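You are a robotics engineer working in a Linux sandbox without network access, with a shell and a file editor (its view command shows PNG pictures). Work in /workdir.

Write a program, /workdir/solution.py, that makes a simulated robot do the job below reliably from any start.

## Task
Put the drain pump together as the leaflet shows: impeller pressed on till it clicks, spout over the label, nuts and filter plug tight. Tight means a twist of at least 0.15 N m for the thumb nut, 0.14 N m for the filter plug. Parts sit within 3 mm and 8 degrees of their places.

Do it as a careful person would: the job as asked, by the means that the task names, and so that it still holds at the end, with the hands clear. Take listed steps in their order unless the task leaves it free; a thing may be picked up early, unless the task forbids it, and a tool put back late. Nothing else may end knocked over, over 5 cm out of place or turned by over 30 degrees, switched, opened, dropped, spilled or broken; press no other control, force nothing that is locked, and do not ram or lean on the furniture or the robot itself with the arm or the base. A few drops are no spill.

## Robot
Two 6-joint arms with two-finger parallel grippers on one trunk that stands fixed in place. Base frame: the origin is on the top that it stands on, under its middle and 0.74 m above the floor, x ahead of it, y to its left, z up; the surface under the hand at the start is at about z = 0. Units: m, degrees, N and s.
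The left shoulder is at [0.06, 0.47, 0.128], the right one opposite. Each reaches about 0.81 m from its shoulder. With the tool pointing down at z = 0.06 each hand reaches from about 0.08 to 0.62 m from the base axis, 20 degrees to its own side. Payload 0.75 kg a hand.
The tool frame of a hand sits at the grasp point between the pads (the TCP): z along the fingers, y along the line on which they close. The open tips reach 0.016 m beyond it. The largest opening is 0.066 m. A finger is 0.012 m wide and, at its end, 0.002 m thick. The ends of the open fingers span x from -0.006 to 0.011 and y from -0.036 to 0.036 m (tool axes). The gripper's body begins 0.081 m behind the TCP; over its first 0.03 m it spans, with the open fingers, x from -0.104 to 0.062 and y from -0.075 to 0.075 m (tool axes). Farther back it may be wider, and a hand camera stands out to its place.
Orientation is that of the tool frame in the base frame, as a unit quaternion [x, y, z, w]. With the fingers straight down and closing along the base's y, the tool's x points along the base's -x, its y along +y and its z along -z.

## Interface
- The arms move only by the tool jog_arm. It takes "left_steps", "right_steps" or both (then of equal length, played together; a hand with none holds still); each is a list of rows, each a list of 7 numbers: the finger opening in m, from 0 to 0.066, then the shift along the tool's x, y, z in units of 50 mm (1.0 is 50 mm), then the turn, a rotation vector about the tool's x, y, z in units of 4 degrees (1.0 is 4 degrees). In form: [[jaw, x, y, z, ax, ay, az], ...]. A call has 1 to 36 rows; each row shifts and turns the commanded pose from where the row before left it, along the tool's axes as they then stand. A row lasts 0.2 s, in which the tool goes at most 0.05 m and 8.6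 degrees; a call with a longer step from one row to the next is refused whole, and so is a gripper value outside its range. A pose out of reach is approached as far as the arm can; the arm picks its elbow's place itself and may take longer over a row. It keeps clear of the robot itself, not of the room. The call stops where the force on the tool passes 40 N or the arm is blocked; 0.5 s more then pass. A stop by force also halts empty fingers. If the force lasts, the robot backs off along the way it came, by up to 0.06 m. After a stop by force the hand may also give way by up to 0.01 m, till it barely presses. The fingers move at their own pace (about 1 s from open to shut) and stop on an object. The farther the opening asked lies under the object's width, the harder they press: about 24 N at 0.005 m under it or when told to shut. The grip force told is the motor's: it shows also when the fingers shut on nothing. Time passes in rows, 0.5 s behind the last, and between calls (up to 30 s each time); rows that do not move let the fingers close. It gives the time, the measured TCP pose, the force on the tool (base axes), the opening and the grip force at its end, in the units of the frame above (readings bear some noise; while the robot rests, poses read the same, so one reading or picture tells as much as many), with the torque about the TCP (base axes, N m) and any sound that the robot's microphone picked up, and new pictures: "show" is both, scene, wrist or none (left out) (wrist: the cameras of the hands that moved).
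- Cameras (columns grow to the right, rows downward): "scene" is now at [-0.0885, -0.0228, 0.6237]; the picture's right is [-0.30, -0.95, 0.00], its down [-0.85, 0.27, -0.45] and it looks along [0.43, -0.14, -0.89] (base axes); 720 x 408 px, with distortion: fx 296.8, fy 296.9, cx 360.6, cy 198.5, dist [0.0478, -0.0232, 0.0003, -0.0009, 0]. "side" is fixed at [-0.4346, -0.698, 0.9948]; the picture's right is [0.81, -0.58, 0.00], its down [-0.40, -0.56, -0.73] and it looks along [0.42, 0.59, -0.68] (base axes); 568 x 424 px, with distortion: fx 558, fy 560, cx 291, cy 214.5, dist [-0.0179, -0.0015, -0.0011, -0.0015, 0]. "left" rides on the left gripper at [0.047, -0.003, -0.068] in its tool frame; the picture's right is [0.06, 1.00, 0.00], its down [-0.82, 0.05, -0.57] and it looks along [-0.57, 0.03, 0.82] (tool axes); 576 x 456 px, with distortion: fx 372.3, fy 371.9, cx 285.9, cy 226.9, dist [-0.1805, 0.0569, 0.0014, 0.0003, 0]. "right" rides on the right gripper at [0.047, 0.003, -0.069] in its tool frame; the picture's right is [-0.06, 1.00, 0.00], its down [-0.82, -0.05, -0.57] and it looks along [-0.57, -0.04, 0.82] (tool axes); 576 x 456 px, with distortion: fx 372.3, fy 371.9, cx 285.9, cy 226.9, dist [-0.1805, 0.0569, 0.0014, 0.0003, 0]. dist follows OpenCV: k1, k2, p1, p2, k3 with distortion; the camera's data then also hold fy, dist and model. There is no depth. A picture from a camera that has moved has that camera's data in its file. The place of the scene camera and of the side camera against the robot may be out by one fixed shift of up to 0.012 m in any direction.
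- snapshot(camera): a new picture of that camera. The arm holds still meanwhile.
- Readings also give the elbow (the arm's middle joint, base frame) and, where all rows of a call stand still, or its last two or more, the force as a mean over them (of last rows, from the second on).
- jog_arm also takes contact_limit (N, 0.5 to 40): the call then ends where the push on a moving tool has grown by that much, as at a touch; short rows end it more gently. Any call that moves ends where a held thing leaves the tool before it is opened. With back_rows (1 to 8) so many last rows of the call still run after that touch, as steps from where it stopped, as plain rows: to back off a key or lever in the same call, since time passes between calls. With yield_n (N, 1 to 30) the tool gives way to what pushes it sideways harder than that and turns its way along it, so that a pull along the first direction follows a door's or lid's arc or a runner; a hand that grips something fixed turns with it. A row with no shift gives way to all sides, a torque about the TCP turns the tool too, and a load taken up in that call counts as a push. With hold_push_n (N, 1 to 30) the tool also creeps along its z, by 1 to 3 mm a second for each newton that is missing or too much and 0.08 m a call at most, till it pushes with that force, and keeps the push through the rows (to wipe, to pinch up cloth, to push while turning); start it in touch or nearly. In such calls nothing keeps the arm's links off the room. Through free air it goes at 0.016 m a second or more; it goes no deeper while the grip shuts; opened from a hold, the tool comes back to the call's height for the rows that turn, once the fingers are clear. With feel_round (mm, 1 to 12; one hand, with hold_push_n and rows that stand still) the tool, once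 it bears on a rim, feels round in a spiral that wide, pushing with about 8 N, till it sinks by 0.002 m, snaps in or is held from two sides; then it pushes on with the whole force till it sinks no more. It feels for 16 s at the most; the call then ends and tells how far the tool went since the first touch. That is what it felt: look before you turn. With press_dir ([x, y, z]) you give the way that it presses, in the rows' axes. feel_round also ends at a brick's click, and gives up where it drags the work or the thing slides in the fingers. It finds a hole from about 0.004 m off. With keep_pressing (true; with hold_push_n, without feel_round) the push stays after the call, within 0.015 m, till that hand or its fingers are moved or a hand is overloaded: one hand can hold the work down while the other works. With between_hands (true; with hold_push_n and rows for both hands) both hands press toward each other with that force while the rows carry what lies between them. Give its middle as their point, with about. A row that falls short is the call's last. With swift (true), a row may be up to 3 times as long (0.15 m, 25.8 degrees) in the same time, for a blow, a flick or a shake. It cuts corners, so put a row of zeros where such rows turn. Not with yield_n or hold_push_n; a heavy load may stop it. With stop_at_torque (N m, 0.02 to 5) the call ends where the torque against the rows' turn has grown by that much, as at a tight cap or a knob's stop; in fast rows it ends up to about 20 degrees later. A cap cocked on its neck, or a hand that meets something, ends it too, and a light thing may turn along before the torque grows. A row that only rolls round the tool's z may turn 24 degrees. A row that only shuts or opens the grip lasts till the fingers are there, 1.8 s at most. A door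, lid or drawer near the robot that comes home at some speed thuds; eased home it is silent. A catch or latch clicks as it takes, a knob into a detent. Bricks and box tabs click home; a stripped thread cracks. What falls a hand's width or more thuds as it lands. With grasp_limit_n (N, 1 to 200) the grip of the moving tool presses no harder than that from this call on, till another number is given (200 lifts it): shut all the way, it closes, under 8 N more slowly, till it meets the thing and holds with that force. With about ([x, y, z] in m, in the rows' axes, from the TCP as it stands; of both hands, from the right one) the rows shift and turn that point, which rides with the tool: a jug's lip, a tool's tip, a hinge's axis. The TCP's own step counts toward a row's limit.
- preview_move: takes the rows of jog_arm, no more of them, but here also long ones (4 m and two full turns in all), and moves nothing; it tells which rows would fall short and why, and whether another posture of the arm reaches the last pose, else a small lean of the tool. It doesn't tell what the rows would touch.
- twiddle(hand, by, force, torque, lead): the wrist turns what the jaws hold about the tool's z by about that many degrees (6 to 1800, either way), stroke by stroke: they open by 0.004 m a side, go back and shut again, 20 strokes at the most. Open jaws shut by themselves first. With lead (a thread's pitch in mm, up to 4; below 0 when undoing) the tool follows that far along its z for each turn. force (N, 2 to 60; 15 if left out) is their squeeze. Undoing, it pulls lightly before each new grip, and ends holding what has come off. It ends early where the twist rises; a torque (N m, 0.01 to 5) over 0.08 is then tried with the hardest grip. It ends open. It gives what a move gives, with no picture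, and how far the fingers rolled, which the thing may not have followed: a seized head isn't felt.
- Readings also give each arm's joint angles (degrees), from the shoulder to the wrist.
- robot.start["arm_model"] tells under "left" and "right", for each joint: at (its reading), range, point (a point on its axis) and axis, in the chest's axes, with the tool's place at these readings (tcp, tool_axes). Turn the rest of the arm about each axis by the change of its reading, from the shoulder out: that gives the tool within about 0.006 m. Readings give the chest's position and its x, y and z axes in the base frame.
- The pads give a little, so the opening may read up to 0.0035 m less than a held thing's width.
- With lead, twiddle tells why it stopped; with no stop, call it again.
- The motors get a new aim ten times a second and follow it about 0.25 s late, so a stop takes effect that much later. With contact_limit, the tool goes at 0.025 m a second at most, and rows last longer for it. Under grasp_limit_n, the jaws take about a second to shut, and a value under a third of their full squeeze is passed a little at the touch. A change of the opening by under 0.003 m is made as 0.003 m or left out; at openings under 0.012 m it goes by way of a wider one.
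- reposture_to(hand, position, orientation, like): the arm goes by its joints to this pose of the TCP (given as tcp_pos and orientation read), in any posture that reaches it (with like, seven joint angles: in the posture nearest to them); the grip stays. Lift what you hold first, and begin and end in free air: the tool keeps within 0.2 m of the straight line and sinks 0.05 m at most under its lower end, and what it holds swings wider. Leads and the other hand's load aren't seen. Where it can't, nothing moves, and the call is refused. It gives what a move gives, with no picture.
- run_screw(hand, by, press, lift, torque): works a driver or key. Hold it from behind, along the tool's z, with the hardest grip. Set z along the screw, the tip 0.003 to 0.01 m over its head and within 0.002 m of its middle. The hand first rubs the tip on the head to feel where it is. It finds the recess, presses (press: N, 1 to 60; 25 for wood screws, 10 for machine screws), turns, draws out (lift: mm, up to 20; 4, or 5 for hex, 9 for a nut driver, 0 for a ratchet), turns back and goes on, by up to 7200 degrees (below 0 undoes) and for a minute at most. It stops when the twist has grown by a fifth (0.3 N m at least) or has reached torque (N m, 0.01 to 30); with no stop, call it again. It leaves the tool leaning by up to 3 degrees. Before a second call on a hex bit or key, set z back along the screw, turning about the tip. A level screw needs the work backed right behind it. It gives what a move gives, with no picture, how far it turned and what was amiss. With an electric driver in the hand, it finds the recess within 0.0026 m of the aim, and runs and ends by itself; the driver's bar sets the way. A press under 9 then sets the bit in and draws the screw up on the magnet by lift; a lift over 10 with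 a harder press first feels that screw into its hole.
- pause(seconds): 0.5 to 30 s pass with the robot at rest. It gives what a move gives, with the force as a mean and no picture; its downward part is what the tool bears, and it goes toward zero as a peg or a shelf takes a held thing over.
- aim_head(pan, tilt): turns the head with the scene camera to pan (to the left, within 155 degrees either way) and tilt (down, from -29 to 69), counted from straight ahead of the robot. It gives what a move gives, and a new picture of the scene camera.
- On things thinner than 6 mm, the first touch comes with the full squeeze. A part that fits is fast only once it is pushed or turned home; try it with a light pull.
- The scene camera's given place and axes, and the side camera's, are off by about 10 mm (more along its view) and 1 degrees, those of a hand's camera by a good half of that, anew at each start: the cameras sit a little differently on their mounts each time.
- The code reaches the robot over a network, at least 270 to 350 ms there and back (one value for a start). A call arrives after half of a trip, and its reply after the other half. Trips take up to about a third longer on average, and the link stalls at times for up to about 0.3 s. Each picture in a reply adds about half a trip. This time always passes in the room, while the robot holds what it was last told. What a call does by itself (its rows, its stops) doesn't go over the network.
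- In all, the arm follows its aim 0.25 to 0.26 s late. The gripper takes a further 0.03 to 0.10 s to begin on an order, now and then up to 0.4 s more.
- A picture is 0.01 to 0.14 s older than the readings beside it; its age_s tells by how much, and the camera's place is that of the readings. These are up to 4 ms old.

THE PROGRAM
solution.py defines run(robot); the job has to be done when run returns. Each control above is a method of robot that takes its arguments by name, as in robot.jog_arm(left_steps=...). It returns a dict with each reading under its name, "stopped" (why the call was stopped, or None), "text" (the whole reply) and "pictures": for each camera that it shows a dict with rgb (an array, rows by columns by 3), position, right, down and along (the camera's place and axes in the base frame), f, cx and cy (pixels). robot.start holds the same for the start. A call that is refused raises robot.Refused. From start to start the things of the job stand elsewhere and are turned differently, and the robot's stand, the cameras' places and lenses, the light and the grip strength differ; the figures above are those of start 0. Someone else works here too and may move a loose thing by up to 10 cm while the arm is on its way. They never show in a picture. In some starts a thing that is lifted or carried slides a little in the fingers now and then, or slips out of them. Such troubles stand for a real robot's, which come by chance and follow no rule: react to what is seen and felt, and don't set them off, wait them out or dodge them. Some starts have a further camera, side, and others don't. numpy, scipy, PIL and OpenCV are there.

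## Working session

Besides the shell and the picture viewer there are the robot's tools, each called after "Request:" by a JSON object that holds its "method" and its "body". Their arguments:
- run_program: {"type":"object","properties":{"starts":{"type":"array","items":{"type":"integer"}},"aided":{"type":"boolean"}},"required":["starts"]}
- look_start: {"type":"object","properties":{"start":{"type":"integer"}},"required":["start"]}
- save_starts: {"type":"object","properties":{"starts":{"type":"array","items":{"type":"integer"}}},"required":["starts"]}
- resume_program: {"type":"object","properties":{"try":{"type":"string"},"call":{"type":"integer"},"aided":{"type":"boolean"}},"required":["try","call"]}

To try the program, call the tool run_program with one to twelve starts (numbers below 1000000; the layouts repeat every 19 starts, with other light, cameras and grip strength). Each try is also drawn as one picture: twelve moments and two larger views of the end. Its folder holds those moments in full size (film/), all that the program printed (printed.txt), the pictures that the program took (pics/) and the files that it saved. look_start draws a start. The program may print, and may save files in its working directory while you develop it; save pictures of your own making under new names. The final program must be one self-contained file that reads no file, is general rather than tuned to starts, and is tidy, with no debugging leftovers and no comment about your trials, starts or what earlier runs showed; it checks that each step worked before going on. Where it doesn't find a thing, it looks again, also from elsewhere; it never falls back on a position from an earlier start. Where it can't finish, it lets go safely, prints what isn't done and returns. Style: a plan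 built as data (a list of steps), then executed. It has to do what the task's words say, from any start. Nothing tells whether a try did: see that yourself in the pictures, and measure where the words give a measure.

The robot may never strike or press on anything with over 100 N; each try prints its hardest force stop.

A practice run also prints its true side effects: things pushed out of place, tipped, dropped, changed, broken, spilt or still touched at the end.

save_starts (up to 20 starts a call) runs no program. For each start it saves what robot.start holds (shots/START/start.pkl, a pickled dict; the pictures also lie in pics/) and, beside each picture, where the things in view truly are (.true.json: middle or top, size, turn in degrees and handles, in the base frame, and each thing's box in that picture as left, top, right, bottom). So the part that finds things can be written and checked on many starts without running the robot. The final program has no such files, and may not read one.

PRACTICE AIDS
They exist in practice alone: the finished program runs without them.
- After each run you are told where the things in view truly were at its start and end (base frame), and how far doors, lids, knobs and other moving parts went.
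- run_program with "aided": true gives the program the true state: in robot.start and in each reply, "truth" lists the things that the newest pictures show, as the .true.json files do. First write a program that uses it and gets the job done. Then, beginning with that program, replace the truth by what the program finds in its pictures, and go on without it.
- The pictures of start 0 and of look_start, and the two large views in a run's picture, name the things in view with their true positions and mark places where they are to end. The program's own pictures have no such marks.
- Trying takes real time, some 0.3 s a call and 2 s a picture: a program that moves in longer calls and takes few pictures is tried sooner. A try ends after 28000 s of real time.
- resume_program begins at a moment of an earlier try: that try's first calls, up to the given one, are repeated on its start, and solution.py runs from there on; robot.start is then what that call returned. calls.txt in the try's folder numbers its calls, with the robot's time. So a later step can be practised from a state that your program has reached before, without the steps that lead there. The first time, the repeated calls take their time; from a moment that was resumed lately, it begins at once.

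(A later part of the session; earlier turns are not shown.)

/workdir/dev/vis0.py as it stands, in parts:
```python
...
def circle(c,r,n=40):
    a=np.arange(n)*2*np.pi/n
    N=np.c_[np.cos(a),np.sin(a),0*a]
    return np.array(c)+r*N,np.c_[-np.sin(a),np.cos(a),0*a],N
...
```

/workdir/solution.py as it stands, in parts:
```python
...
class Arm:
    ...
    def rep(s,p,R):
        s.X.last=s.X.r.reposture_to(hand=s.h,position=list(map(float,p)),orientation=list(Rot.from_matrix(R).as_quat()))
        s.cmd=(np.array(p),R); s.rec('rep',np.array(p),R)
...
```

View /workdir/pics/m.png

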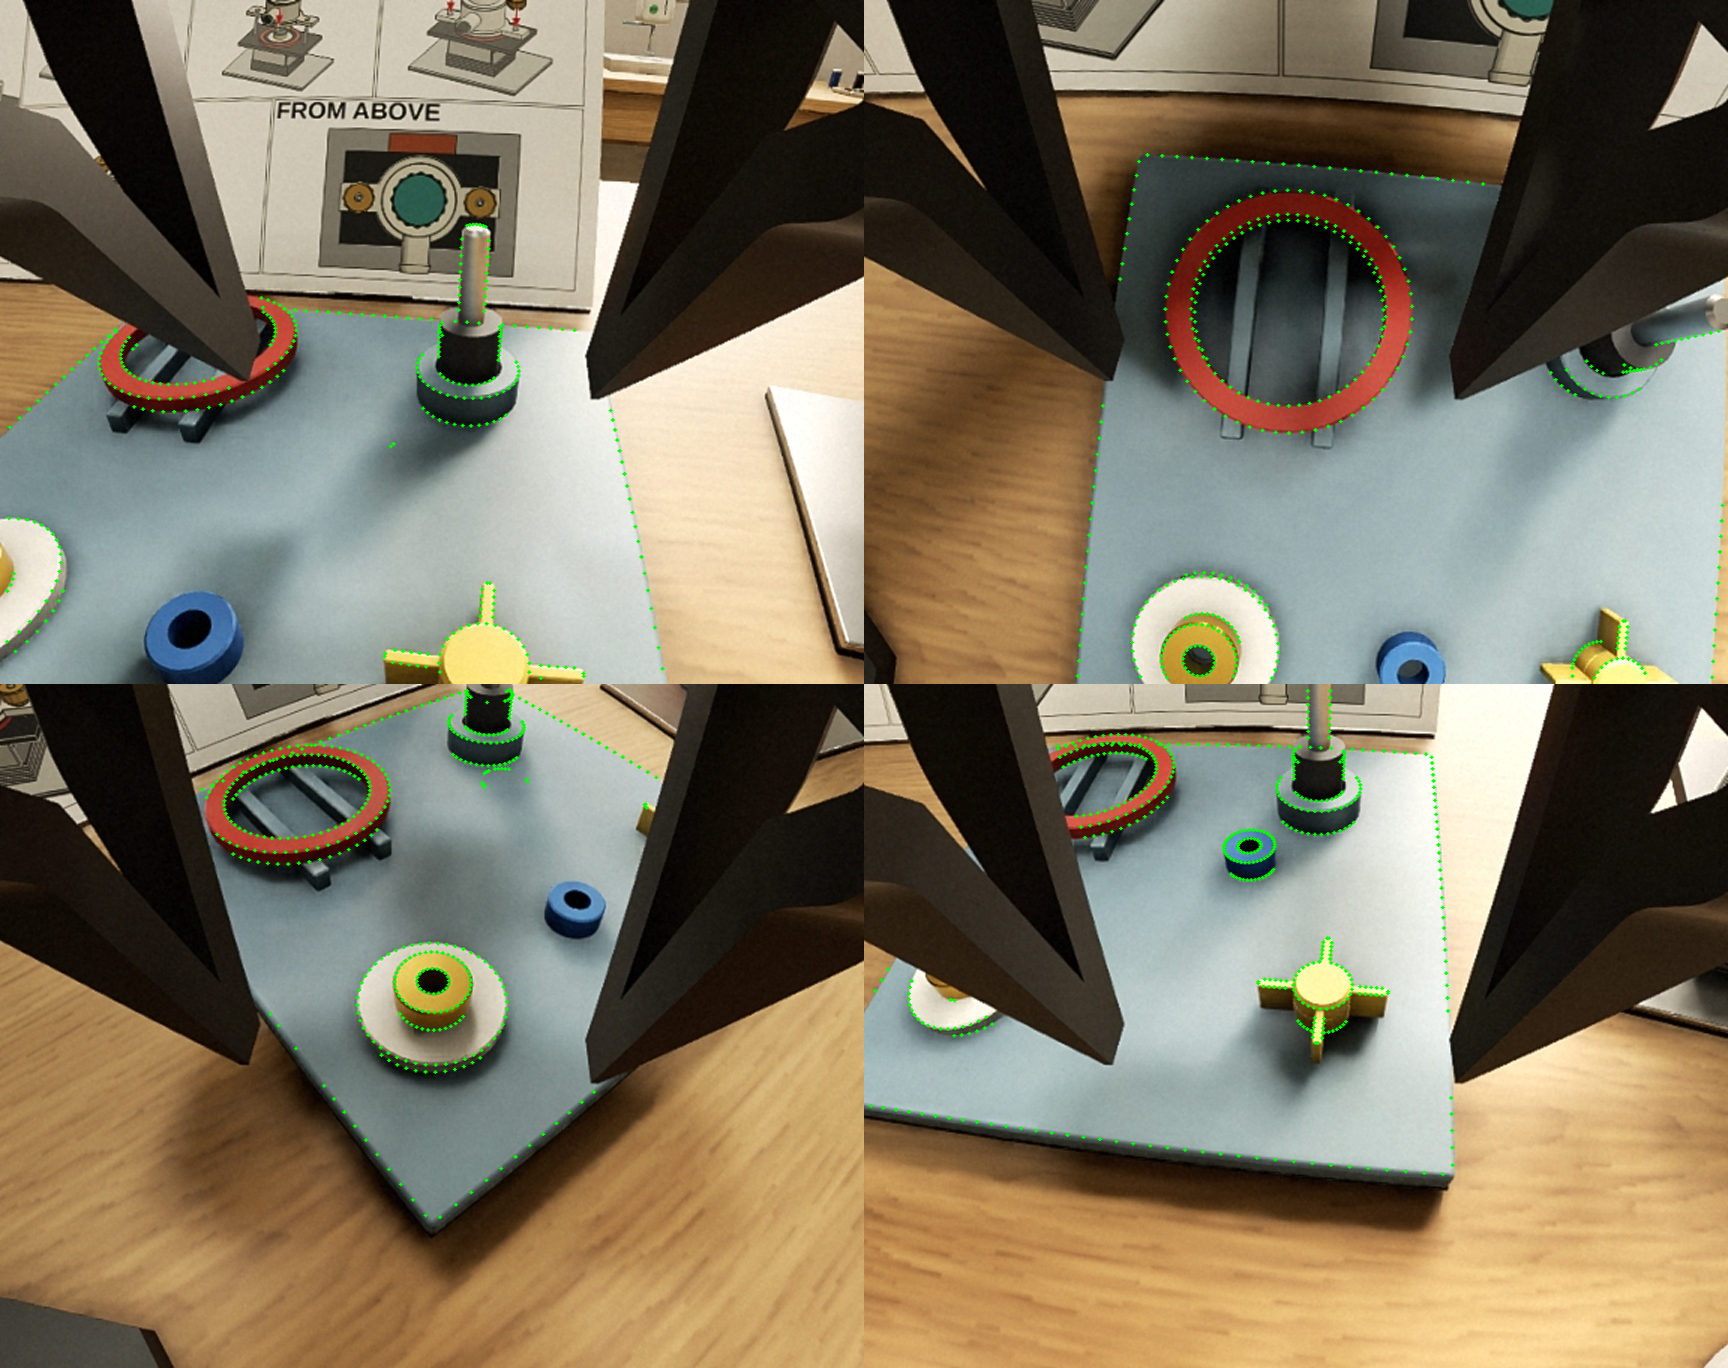

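```bash
cd /workdir
mkdir -p src; cat > src/10_geometry.py <<'EOF'
import cv2
import numpy as np
from scipy.spatial.transform import Rotation

DEG = np.pi / 180
UP = np.array([0.0, 0.0, 1.0])


# ---------------------------------------------------------------- poses

def rotation(vector):
    x, y, z = vector
    angle = np.sqrt(x * x + y * y + z * z)
    k = np.array([[0, -z, y], [z, 0, -x], [-y, x, 0]])
    if angle < 1e-9:
        return np.eye(3) + k
    return np.eye(3) + np.sin(angle) / angle * k + (1 - np.cos(angle)) / angle ** 2 * k @ k


def rotvec(matrix):
    return Rotation.from_matrix(matrix).as_rotvec()


def frame(position=(0, 0, 0), axes=None):
    pose = np.eye(4)
    pose[:3, 3] = position
    if axes is not None:
        pose[:3, :3] = axes
    return pose


def upright(position, yaw=0.0):
    return frame(position, rotation(UP * yaw))


def step(six):
    """The pose of a shift (first three numbers) and a rotation vector (last three)."""
    return frame(six[:3], rotation(six[3:]))


def unstep(pose):
    return np.r_[pose[:3, 3], rotvec(pose[:3, :3])]


def inverse(pose):
    return frame(-pose[:3, :3].T @ pose[:3, 3], pose[:3, :3].T)


def carry(pose, points):
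    return np.asarray(points, float) @ pose[:3, :3].T + pose[:3, 3]


def shifted(pose, by):
    return frame(pose[:3, 3] + by, pose[:3, :3])


def yaw_of(pose):
    return np.arctan2(pose[1, 0], pose[0, 0])


def wrap(angle, period=2 * np.pi):
    return (angle + period / 2) % period - period / 2


def unit(vectors):
    return vectors / (np.linalg.norm(vectors, axis=-1, keepdims=True) + 1e-12)


def spread(x, y, z, tilt, yaw):
    """The covariance of a pose from standard deviations in mm and degrees."""
    return np.diag(np.square([x, y, z, tilt * DEG, tilt * DEG, yaw * DEG]))


def jacobian(function, x, delta):
    base = function(x)
    return base, np.stack([(function(x + d) - base) / d.sum() for d in np.diag(delta)], axis=1)

EOF
cat > src/20_vision.py <<'EOF'

# ---------------------------------------------------------------- shapes

# A cue tells how a surface differs from what lies beside it, as weights on log(red, green, blue).
CUES = {
    "any": (0, 0, 0),
    "dark": (-0.33, -0.33, -0.33),
    "light": (0.33, 0.33, 0.33),
    "red": (0.7, -0.7, 0),
    "blue": (-0.6, 0, 0.6),
    "pale blue": (-1.2, 0, 1.2),
    "yellow": (0.3, 0.5, -0.8),
    "teal": (-1.0, 1.0, 0),
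}


class Tube:
    """An upright cylinder, with a bore if `bore` is given."""

    def __init__(self, radius, low, high, cue, at=(0, 0), bore=0.0, weight=1.0):
        self.radius, self.low, self.high, self.bore = radius, low, high, bore
        self.cue, self.at, self.weight = cue, np.array([*at, 0.0]), weight

    def holds(self, points, margin):
        r = np.hypot(points[..., 0] - self.at[0], points[..., 1] - self.at[1])
        z = points[..., 2]
        inside = (r < self.radius + margin) & (z > self.low - margin) & (z < self.high + margin)
        return inside & (r > self.bore - margin) if self.bore else inside

    def edges(self, eye):
        """Yields points, tangents, outward directions and the cue of each visible run of edge."""
        for radius, outward in ((self.radius, 1), (self.bore, -1))[:2 if self.bore else 1]:
            angles = np.linspace(0, 2 * np.pi, int(16 + 1.6 * radius), endpoint=False)
            radial = np.c_[np.cos(angles), np.sin(angles), 0 * angles]
            for z, cap in ((self.high, 1), (self.low, -1)):
                points = self.at + radius * radial + z * UP
                wall_seen = outward * ((eye - points) * radial).sum(1) > 0
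                cap_seen = cap * (eye[2] - z) > 0
                tangents = np.cross(UP, radial)
                normals = outward * radial + cap * UP
                if outward < 0 and radius < 15 and cap_seen:
                    yield points, tangents, radial, "dark"
                    continue
                outline = wall_seen != cap_seen
                yield points[outline], tangents[outline], normals[outline], self.cue
                crease = wall_seen & cap_seen
                yield points[crease], tangents[crease], normals[crease], "any"
        toward = (eye - self.at) * (1, 1, 0)
        cos = self.radius / max(np.linalg.norm(toward), 1e-6)
        count = int((self.high - self.low) / 3)
        if cos < 1 and count > 1:
            heights = np.linspace(self.low, self.high, count + 2)[1:-1, None] * UP
            for side in (1, -1):
                normal = rotation(UP * side * np.arccos(cos)) @ unit(toward)
                yield (self.at + self.radius * normal + heights, np.tile(UP, (count, 1)),
                       np.tile(normal, (count, 1)), self.cue)


class Block:
    """A box between two corners."""

    def __init__(self, low, high, cue, pitch=4.0, weight=1.0):
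        self.low, self.high = np.array(low, float), np.array(high, float)
        self.cue, self.pitch, self.weight = cue, pitch, weight

    def holds(self, points, margin):
        return ((points > self.low - margin) & (points < self.high + margin)).all(-1)

    def edges(self, eye):
        axes, ends = np.eye(3), {-1: self.low, 1: self.high}
        for along, a, b in ((0, 1, 2), (1, 2, 0), (2, 0, 1)):
            count = int((self.high[along] - self.low[along]) / self.pitch)
            for side_a, side_b in ((1, 1), (1, -1), (-1, 1), (-1, -1)):
                seen = (int(side_a * (eye[a] - ends[side_a][a]) > 0)
                        + int(side_b * (eye[b] - ends[side_b][b]) > 0))
                if not seen or count < 2:
                    continue
                points = np.empty((count, 3))
                points[:, along] = np.linspace(self.low[along], self.high[along], count + 2)[1:-1]
                points[:, a], points[:, b] = ends[side_a][a], ends[side_b][b]
                yield (points, np.tile(axes[along], (count, 1)),
                       np.tile(side_a * axes[a] + side_b * axes[b], (count, 1)),
                       self.cue if seen == 1 else "any")


class Outline:
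    """Edge samples of a thing, in its own frame."""

    def __init__(self, points, tangents, normals, cues, weights):
        self.points, self.tangents, self.normals = points, tangents, normals
        self.cues, self.weights = cues, weights

    def part(self, keep):
        return Outline(self.points[keep], self.tangents[keep], self.normals[keep],
                       self.cues[keep], self.weights[keep])


RAY_STEPS = np.r_[np.arange(0.8, 12, 1.0), np.arange(12, 110, 2.5)]


def crosses(solids, starts, directions, margin):
    points = starts[:, None] + RAY_STEPS[None, :, None] * directions[:, None]
    hit = np.zeros(len(starts), bool)
    for solid in solids:
        hit |= solid.holds(points, margin).any(1)
    return hit


def outline_of(solids, eye, screens=()):
    """The edges that `eye` sees; `screens` are other things, as (solids, pose in this frame)."""
    runs = []
    for solid in solids:
        alike = [other for other in solids if other.cue == solid.cue and other is not solid]
        for points, tangents, normals, cue in solid.edges(eye) if solid.weight else ():
            cues = np.tile(np.array(CUES[cue], float), (len(points), 1))
            if cue == solid.cue and alike:
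                beside = points + 0.7 * normals
                cues[crosses(alike, beside, unit(beside - eye), 0.3)] = 0
            runs.append((points, tangents, normals, cues, np.full(len(points), solid.weight)))
    edges = Outline(*(np.concatenate(column) for column in zip(*runs)))
    toward = unit(eye - edges.points)
    hidden = crosses(solids, edges.points, toward, -0.25)
    for others, pose in screens:
        back = inverse(pose)
        hidden |= crosses(others, carry(back, edges.points), toward @ back[:3, :3].T, 0.8)
    return edges.part(~hidden)


# ---------------------------------------------------------------- pictures

class Picture:
    def __init__(self, data):
        rgb = data["rgb"].astype(np.float32)
        self.height, self.width = rgb.shape[:2]
        self.root = cv2.GaussianBlur(16 * np.sqrt(rgb + 4), (0, 0), 0.6)
        self.log = cv2.GaussianBlur(np.log(rgb + 12), (0, 0), 0.8)
        self.hidden = np.zeros((self.height, self.width), np.float32)
        self.focal = np.array([data["f"], data.get("fy", data["f"])])
        self.centre = np.array([data["cx"], data["cy"]])
        self.distortion = np.array(data.get("dist", np.zeros(5)), float)
        axes = np.array([data["right"], data["down"], data["along"]]).T
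        self.camera = frame(1000 * np.array(data["position"]), Rotation.from_matrix(axes).as_matrix())

    def pixels(self, points):
        """Where points of the camera's frame show."""
        depth = np.maximum(points[..., 2], 1.0)
        x, y = points[..., 0] / depth, points[..., 1] / depth
        r2 = np.minimum(x * x + y * y, 2.0)
        k1, k2, p1, p2, k3 = self.distortion
        gain = 1 + r2 * (k1 + r2 * (k2 + r2 * k3))
        return np.stack([x * gain + 2 * p1 * x * y + p2 * (r2 + 2 * x * x),
                         y * gain + p1 * (r2 + 2 * y * y) + 2 * p2 * x * y], -1) * self.focal + self.centre

    @staticmethod
    def sample(image, pixels):
        pixels = np.clip(pixels, -9, 9999).astype(np.float32)
        return cv2.remap(image, pixels[..., 0], pixels[..., 1], cv2.INTER_LINEAR,
                         borderMode=cv2.BORDER_REPLICATE)

    def shows(self, pixels):
        inside = ((pixels > 3) & (pixels < (self.width - 4, self.height - 4))).all(-1)
        return inside & (self.sample(self.hidden, pixels.reshape(-1, *pixels.shape[-2:])) < 0.5).reshape(inside.shape)

    def place(self, edges, poses):
        """Pixels and outward pixel normals of the edges, for a stack of poses in the camera's frame."""
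        turn = poses[:, :3, :3].transpose(0, 2, 1)
        points = edges.points @ turn + poses[:, None, :3, 3]
        tangents, normals = edges.tangents @ turn, edges.normals @ turn
        plane = np.cross(points, tangents)
        outward = np.sign((plane * normals).sum(-1, keepdims=True))
        return self.pixels(points), unit(plane[..., :2]) * outward

    @staticmethod
    def contrast(drop, cues):
        """How well a drop in log colour across an edge suits its cue, from -0.5 to 1."""
        signed = np.clip((drop * cues).sum(-1) / 0.3, -0.5, 1)
        plain = np.minimum(np.abs(drop).max(-1) / 0.3, 1) * 0.7
        return np.where(cues.any(-1), signed, plain)

    def scores(self, edges, poses, gap):
        pixels, normals = self.place(edges, poses)
        drop = self.sample(self.log, pixels - gap * normals) - self.sample(self.log, pixels + gap * normals)
        value = np.where(self.shows(pixels), self.contrast(drop, edges.cues), 0.15)
        return value @ edges.weights / edges.weights.sum()

    def nearest_edges(self, edges, pose, reach):
        """For each sample the best edge across it: pixels, normals, offsets, strengths and what shows."""
        pixels, normals = (a[0] for a in self.place(edges, pose[None]))
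        offsets = np.arange(-reach - 2, reach + 2.1, 0.5)
        line = pixels[:, None] + offsets[None, :, None] * normals[:, None]
        aside = (normals[:, ::-1] * (1.2, -1.2))[:, None]
        root, log = (sum(self.sample(image, line + k * aside) for k in (-1, 0, 1)) / 3
                     for image in (self.root, self.log))
        slope = np.linalg.norm(root[:, 2:] - root[:, :-2], axis=2)
        before, here, after = slope[:, 1:-3], slope[:, 2:-2], slope[:, 3:-1]
        offsets = offsets[3:-3]
        strength = self.contrast(log[:, :-6] - log[:, 6:], edges.cues[:, None])
        strength = np.where((here >= after) & (here > before) & (here > 3), strength, 0)
        merit = strength * np.minimum(here, 40) ** 0.4 * np.exp(-(offsets / reach) ** 2)
        best = np.arange(len(pixels)), merit.argmax(1)
        a, b, c = before[best], here[best], after[best]
        fine = 0.25 * np.clip((a - c) / np.minimum(a - 2 * b + c, -1e-6), -1, 1)
        shows = self.shows(pixels)
        return pixels, normals, offsets[best[1]] + fine, np.maximum(strength[best], 0) * shows, shows


class Match:
    """A thing's pose in the camera's frame, what the edges tell of it, and how well they fit."""

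    def __init__(self, pose, information, quality, seen, score):
        self.pose, self.information = pose, information
        self.quality, self.seen, self.score = quality, seen, score


def refine(picture, edges, pose, prior, covariance, reaches=(5, 3, 2, 2)):
    """Pulls a pose onto the picture's edges."""
    stiffness = np.linalg.inv(covariance)
    for reach in reaches:
        pixels, normals, offsets, strength, shows = picture.nearest_edges(edges, pose, reach)
        goals = pixels + offsets[:, None] * normals

        def misfit(six):
            return ((picture.pixels(carry(pose @ step(six), edges.points)) - goals) * normals).sum(1)

        errors, slopes = jacobian(misfit, np.zeros(6), np.array([0.01] * 3 + [1e-4] * 3))
        away, six = unstep(inverse(prior) @ pose), np.zeros(6)
        for _ in range(4):
            left = errors + slopes @ six
            weights = edges.weights * np.minimum(2 * strength, 1) / (1 + (left / (0.3 * reach)) ** 2)
            information = slopes.T @ (slopes * weights[:, None])
            six = -np.linalg.solve(information + stiffness, slopes.T @ (weights * errors) + stiffness @ away)
        pose = pose @ step(six)
    met = edges.weights * np.minimum(2 * strength, 1) * np.exp(-(errors + slopes @ six) ** 2)
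    importance = np.where(edges.cues.any(1), 1.0, 0.5)
    visible, whole = (edges.weights * importance) @ shows, edges.weights @ importance
    quality = met @ importance / max(visible, 1e-6)
    away = unstep(inverse(prior) @ pose)
    score = (met @ importance + 0.2 * (whole - visible)) / whole - 0.002 * away @ stiffness @ away
    return Match(pose, information, quality, visible / whole, score)


def varied(pose, sixes):
    steps = np.tile(np.eye(4), (len(sixes), 1, 1))
    steps[:, :3, :3] = Rotation.from_rotvec(sixes[:, 3:]).as_matrix()
    steps[:, :3, 3] = sixes[:, :3]
    return pose @ steps


def locate(picture, outline, prior, covariance, gap=4.0):
    """Finds a thing near its prior pose; `outline` gives its edges for a pose in the camera's frame."""
    random = np.random.default_rng(1)
    edges = outline(prior)
    if len(edges.points) < 12:
        return Match(prior, np.zeros((6, 6)), 0.0, 0.0, 0.0)
    few = edges.part(random.permutation(len(edges.points))[:110])
    root = np.linalg.cholesky(covariance)
    trial = picture.place(few, varied(prior, np.r_[np.zeros((1, 6)), root.T]))[0]
    sway = np.sqrt(np.minimum(np.square(trial[1:] - trial[0]).sum(-1), 1e5).mean(1))
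    starts = [prior]
    if sway.max() > 1.0:
        count = int(np.clip(25 * np.square(sway).sum() / gap ** 2, 300, 9000))
        draws = random.normal(size=(count, 6)) * 1.2
        merits = picture.scores(few, varied(prior, draws @ root.T), gap) - 0.002 * np.square(draws).sum(1)
        draws = draws[np.argsort(-merits)[:24]]
        for width in (gap, 0.7 * gap, 0.5 * gap):
            stride = np.minimum(0.7, 0.7 * width / (sway + 1e-6))
            brood = draws[:, None] + random.normal(size=(len(draws), 50, 6)) * stride
            brood[:, 0] = draws
            merits = picture.scores(few, varied(prior, brood.reshape(-1, 6) @ root.T), max(width, 1.5))
            merits = merits.reshape(len(draws), -1) - 0.002 * np.square(brood).sum(2)
            draws = brood[np.arange(len(draws)), merits.argmax(1)]
            draws = draws[np.argsort(-merits.max(1))[:len(draws) * 3 // 5]]
        starts = varied(prior, draws @ root.T)
    reaches = (gap + 1, max(0.75 * gap, 2), 2)
    best = max((refine(picture, edges, start, prior, covariance, reaches) for start in starts),
               key=lambda match: match.score)
    edges = outline(best.pose)
    if len(edges.points) < 12:
        return Match(prior, np.zeros((6, 6)), 0.0, 0.0, 0.0)
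    return refine(picture, edges, best.pose, prior, covariance, (3, 2, 2))


def seen_as(solids, screens=()):
    """The outline function of a thing; `screens` are (solids, pose in the camera's frame)."""
    def outline(pose):
        back = inverse(pose)
        return outline_of(solids, back[:3, 3], [(others, back @ place) for others, place in screens])
    return outline

EOF
cat > dev/common.py <<'EOF'
import glob,pickle,json,sys
for f in sorted(glob.glob('/workdir/src/*.py')): exec(compile(open(f).read(),f,'exec'))
np.set_printoptions(precision=2,suppress=True,linewidth=200)
def overlay(pic,items,scale=1.5,rot=True,text=None):
    im=np.clip((pic.root/16)**2-4,0,255).astype(np.uint8)[:,:,::-1]
    im=cv2.resize(im,None,fx=scale,fy=scale,interpolation=cv2.INTER_CUBIC)
    for edges,pose in items:
        if not len(edges.points): continue
        px,n,off,st,sh=pic.nearest_edges(edges,pose,2)
        for q,o,s,h in zip(px,off,st,sh):
            if h: cv2.circle(im,tuple(np.round(((q+.5)*scale-.5)*16).astype(int)),int(11*scale),(0,255,0) if s>.25 and abs(o)<1 else (255,0,255),-1,cv2.LINE_AA,4)
    if rot: im=im[::-1,::-1].copy()
    if text: cv2.putText(im,text,(4,16),0,.5,(255,255,0),1,cv2.LINE_AA)
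    return im
def tile(ims,cols,out='/workdir/pics/m.png'):
    h=max(i.shape[0] for i in ims);w=max(i.shape[1] for i in ims)
    W=np.zeros((h*((len(ims)+cols-1)//cols),w*cols,3),np.uint8)
    for k,i in enumerate(ims): W[k//cols*h:k//cols*h+i.shape[0],k%cols*w:k%cols*w+i.shape[1]]=i
    cv2.imwrite(out,W)
EOF
cat > src/30_things.py <<'EOF'

# ---------------------------------------------------------------- the things, in mm

# The motor's frame: x from the label to the coil, y along the studs, z up from the table.
FLANGE = 55.3
STUD_SPAN = 47.1
STUD_TOP = 87.0
MOTOR = [
    Block((-37, -60.1, 49.6), (37, 60.1, FLANGE), "dark"),
    Tube(26.0, FLANGE, 60.0, "any", bore=22.2),
    Tube(3.0, FLANGE, STUD_TOP - 1, "light", at=(0, STUD_SPAN)),
    Tube(3.0, FLANGE, STUD_TOP - 1, "light", at=(0, -STUD_SPAN)),
    Block((-55, -75, 0), (55, 75, 4), "any", pitch=7, weight=0.4),
    Block((-36, -33, 4), (46, 33, 49.6), "any", weight=0),
]
BOARD_TOP = 11.0
BOARD = [Block((-98.9, -98.9, 3), (98.9, 98.9, BOARD_TOP), "pale blue", pitch=5)]


def finger_outline(opening):
    """The edges of both fingers in the tool's frame."""
    runs = []
    for side in (1, -1):
        for start, end, outward, count in (
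                ((-1.15, 0, 15.7), (-16.85, 4.4, -30), (-1, -1, 0), 22),
                ((-1.15, 0, 15.7), (8.8, 0, 15.7), (0, -1, 0.3), 7),
                ((8.8, 1.6, 15.7), (17.86, 21.9, -30), (1, 0.3, 0), 22)):
            points = (np.linspace(start, end, count + 2)[1:-1] + (0, opening / 2, 0)) * (1, side, 1)
            runs.append((points, np.tile(unit(points[-1] - points[0]), (count, 1)),
                         np.tile(np.multiply(outward, (1, side, 1)), (count, 1)),
                         np.tile(CUES["dark"], (count, 1)), np.ones(count)))
    return Outline(*(np.concatenate(column) for column in zip(*runs)))


def finger_shadows(opening):
    """Each finger's silhouette from the hand's camera, as a polygon in the tool's frame."""
    corners = np.array([(-30, 8, -66), (-16.85, 4.4, -30), (-1.15, 0, 15.7), (8.8, 0, 15.7), (8.8, 1.6, 15.7),
                        (13.3, 11.8, -7), (17.9, 21.9, -30), (27, 28, -38), (24, 45, -45), (0, 70, -60)])
    dense = np.concatenate([np.linspace(a, b, 5) for a, b in zip(corners, corners[1:])])
    return [(dense + (0, opening / 2, 0)) * (1, side, 1) for side in (1, -1)]

EOF
cat > dev/t_finger.py <<'EOF'
from common import *
import time
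ims=[];res=[]
for s in range(19):
    d=pickle.load(open(f'../shots/{s}/start.pkl','rb'))
    for h in('left','right'):
        pic=Picture(d['pictures'][h]);tool=frame(1000*np.array(d[h+'_tcp_pos']),Rotation.from_quat(d[h+'_orientation']).as_matrix())
        mount=inverse(tool)@pic.camera;e=finger_outline(66);t=time.time()
        m=locate(pic,lambda p:e,inverse(mount),spread(8,6,8,.7,.7))
        err=unstep(inverse(mount)@inverse(m.pose));res.append(np.r_[err[:3],err[3:]/DEG])
        print(s,h,mount[:3,3],inverse(m.pose)[:3,3],res[-1],round(m.quality,2),round(time.time()-t,2))
        ims.append(overlay(pic,[(e,m.pose)],.5))
print(np.mean(res,0),np.std(res,0));tile(ims,7)
EOF
cd dev; python3 t_finger.py
```

```text
0 left [ 46.39  -3.35 -68.77] [ 61.79  -7.54 -75.82] [ -3.3   -8.72 -14.75  -0.04   0.64   0.03] 0.95 0.2
0 right [ 48.74   3.28 -68.06] [ 52.96   6.97 -78.01] [  3.4    2.08 -10.71   0.01  -0.1   -0.25] 0.89 0.15
1 left [ 46.79  -2.94 -69.26] [ 40.42  -7.43 -66.64] [-4.84  3.48  5.66 -0.28  0.54 -0.52] 0.84 0.15
1 right [ 48.36   3.29 -68.12] [ 33.36   7.11 -56.63] [ 4.75  5.48 17.87 -0.54  0.39  0.15] 0.9 0.15
2 left [ 46.52  -3.18 -69.54] [ 41.66  -9.19 -66.66] [-6.28  2.04  4.94 -0.47  0.3  -0.18] 0.86 0.14
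2 right [ 48.62   3.06 -68.33] [ 50.85  11.71 -66.66] [ 8.49 -3.22 -0.21 -0.66  0.28 -0.24] 0.91 0.15
3 left [ 46.45  -3.02 -69.14] [ 41.8   -1.87 -58.21] [ 0.89 -2.4  11.66 -0.24  0.05 -0.36] 0.86 0.15
3 right [ 48.6    3.05 -68.11] [ 52.38   5.45 -75.7 ] [ 2.16  1.15 -8.46  0.25  0.11  0.42] 0.94 0.15
4 left [ 46.35  -3.22 -68.94] [ 49.06  -4.87 -67.29] [-1.47 -3.25 -0.25  0.33  0.36 -0.07] 0.93 0.15
4 right [ 48.47   3.22 -68.03] [ 55.28   0.53 -76.83] [ -3.08  -0.39 -11.02  -0.38  -0.17   0.44] 0.92 0.15
5 left [ 46.39  -3.47 -69.66] [ 50.44  -2.44 -70.65] [ 1.27 -2.69 -3.1  -0.74  0.53  0.56] 0.9 0.14
5 right [ 48.42   3.44 -67.82] [ 45.85  10.15 -73.51] [ 6.85  5.04 -3.43  0.1   0.45 -0.79] 0.93 0.15
6 left [ 46.86  -3.22 -69.24] [ 50.81  -7.87 -78.5 ] [ -4.41   1.86 -10.     0.51   0.44  -0.2 ] 0.92 0.14
6 right [ 48.67   3.42 -68.43] [ 51.56   5.14 -69.99] [ 1.54 -1.55 -3.   -0.05 -0.46  0.13] 0.9 0.15
7 left [ 46.41  -3.28 -69.34] [ 38.65  -3.16 -63.93] [-0.36  3.25  8.88 -0.63 -0.19  0.23] 0.92 0.15
7 right [ 48.64   3.22 -67.95] [ 50.3    6.83 -61.53] [ 3.52 -5.23  4.17 -0.26  0.07  0.7 ] 0.9 0.15
8 left [ 46.36  -3.22 -69.64] [ 45.52  -6.72 -65.36] [-3.54 -1.94  3.87 -0.31  0.25 -0.04] 0.89 0.15
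8 right [ 52.61   3.62 -65.03] [ 41.68   6.18 -72.74] [ 3.24 13.23 -0.15 -0.48 -0.71 -0.08] 0.92 0.16
9 left [ 46.55  -3.31 -69.44] [ 51.4    4.46 -69.01] [ 8.06 -3.82 -2.17  0.24  0.6   0.42] 0.92 0.15
9 right [ 48.4    3.21 -68.24] [ 47.11   9.7  -68.9 ] [ 6.55  1.12 -0.03  0.23  0.18 -0.02] 0.89 0.15
10 left [ 46.66  -3.6  -69.33] [ 43.34  -7.85 -60.62] [-4.45 -2.51  8.87 -0.01  0.05 -0.63] 0.84 0.15
10 right [ 48.7    3.17 -68.45] [ 45.19   3.67 -67.78] [ 0.7   2.46  2.55 -0.4  -0.14 -0.02] 0.88 0.15
11 left [ 46.32  -3.39 -69.15] [ 44.67  -2.38 -66.75] [ 0.91  0.03  2.94 -0.52  0.46 -0.07] 0.87 0.16
11 right [ 48.37   3.26 -68.03] [ 59.67   5.29 -76.84] [  1.36  -4.29 -13.76   0.4   -0.29   0.36] 0.9 0.16
12 left [ 46.22  -3.3  -69.72] [ 41.5   -2.1  -59.17] [ 0.9  -2.14 11.38 -0.36  0.19  0.27] 0.78 0.15
12 right [ 48.29   3.13 -67.93] [ 39.74   1.92 -61.61] [-0.71  3.42 10.11 -0.63 -0.81 -0.06] 0.87 0.15
13 left [ 46.35  -3.71 -69.15] [ 57.5   -6.82 -69.79] [-2.42 -8.9  -7.03  0.71  0.28  0.12] 0.94 0.17
13 right [ 48.67   3.33 -68.01] [ 46.61   4.98 -75.6 ] [ 1.77  5.95 -5.09 -0.58 -0.17 -0.3 ] 0.93 0.15
14 left [ 46.31  -3.31 -69.34] [ 48.59  -5.52 -70.58] [-2.06 -1.26 -2.4   0.37  0.2  -0.16] 0.93 0.15
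14 right [ 48.58   3.24 -68.11] [ 53.83   2.91 -76.41] [-0.65  0.51 -9.79 -0.21 -0.02  0.25] 0.94 0.15
15 left [ 46.55  -3.48 -69.15] [ 53.11  -3.66 -69.84] [ 0.22 -4.97 -4.32 -0.59  0.47 -0.04] 0.89 0.15
15 right [ 48.01   3.15 -68.14] [ 41.57  -3.63 -67.37] [-6.38  5.16  4.55 -0.43 -0.29 -0.12] 0.89 0.15
16 left [ 46.66  -3.18 -69.65] [ 54.18  -0.69 -74.7 ] [ 2.93 -3.11 -8.37 -0.41  0.09  0.07] 0.93 0.16
16 right [ 48.34   3.2  -68.07] [ 49.75   0.67 -69.66] [-2.61 -0.11 -2.02 -0.21 -0.22  0.37] 0.89 0.15
17 left [ 46.85  -3.74 -69.16] [ 50.84  -6.02 -69.3 ] [-2.03 -3.3  -2.49 -0.17  0.24  0.07] 0.92 0.15
17 right [ 48.51   3.18 -68.45] [ 45.62   1.52 -72.16] [-1.49  4.57 -1.32 -0.06 -0.22  0.9 ] 0.9 0.15
18 left [ 46.32  -3.22 -69.54] [ 43.79  -5.   -64.75] [-1.92 -0.77  5.31 -0.37  0.59 -0.06] 0.88 0.16
18 right [ 48.58   2.96 -68.02] [ 41.08   6.34 -65.55] [ 3.83  4.53  6.21  0.03  0.08 -0.07] 0.84 0.15
[ 0.3   0.02 -0.39 -0.18  0.11  0.03] [3.72 4.3  7.53 0.36 0.35 0.34]
```

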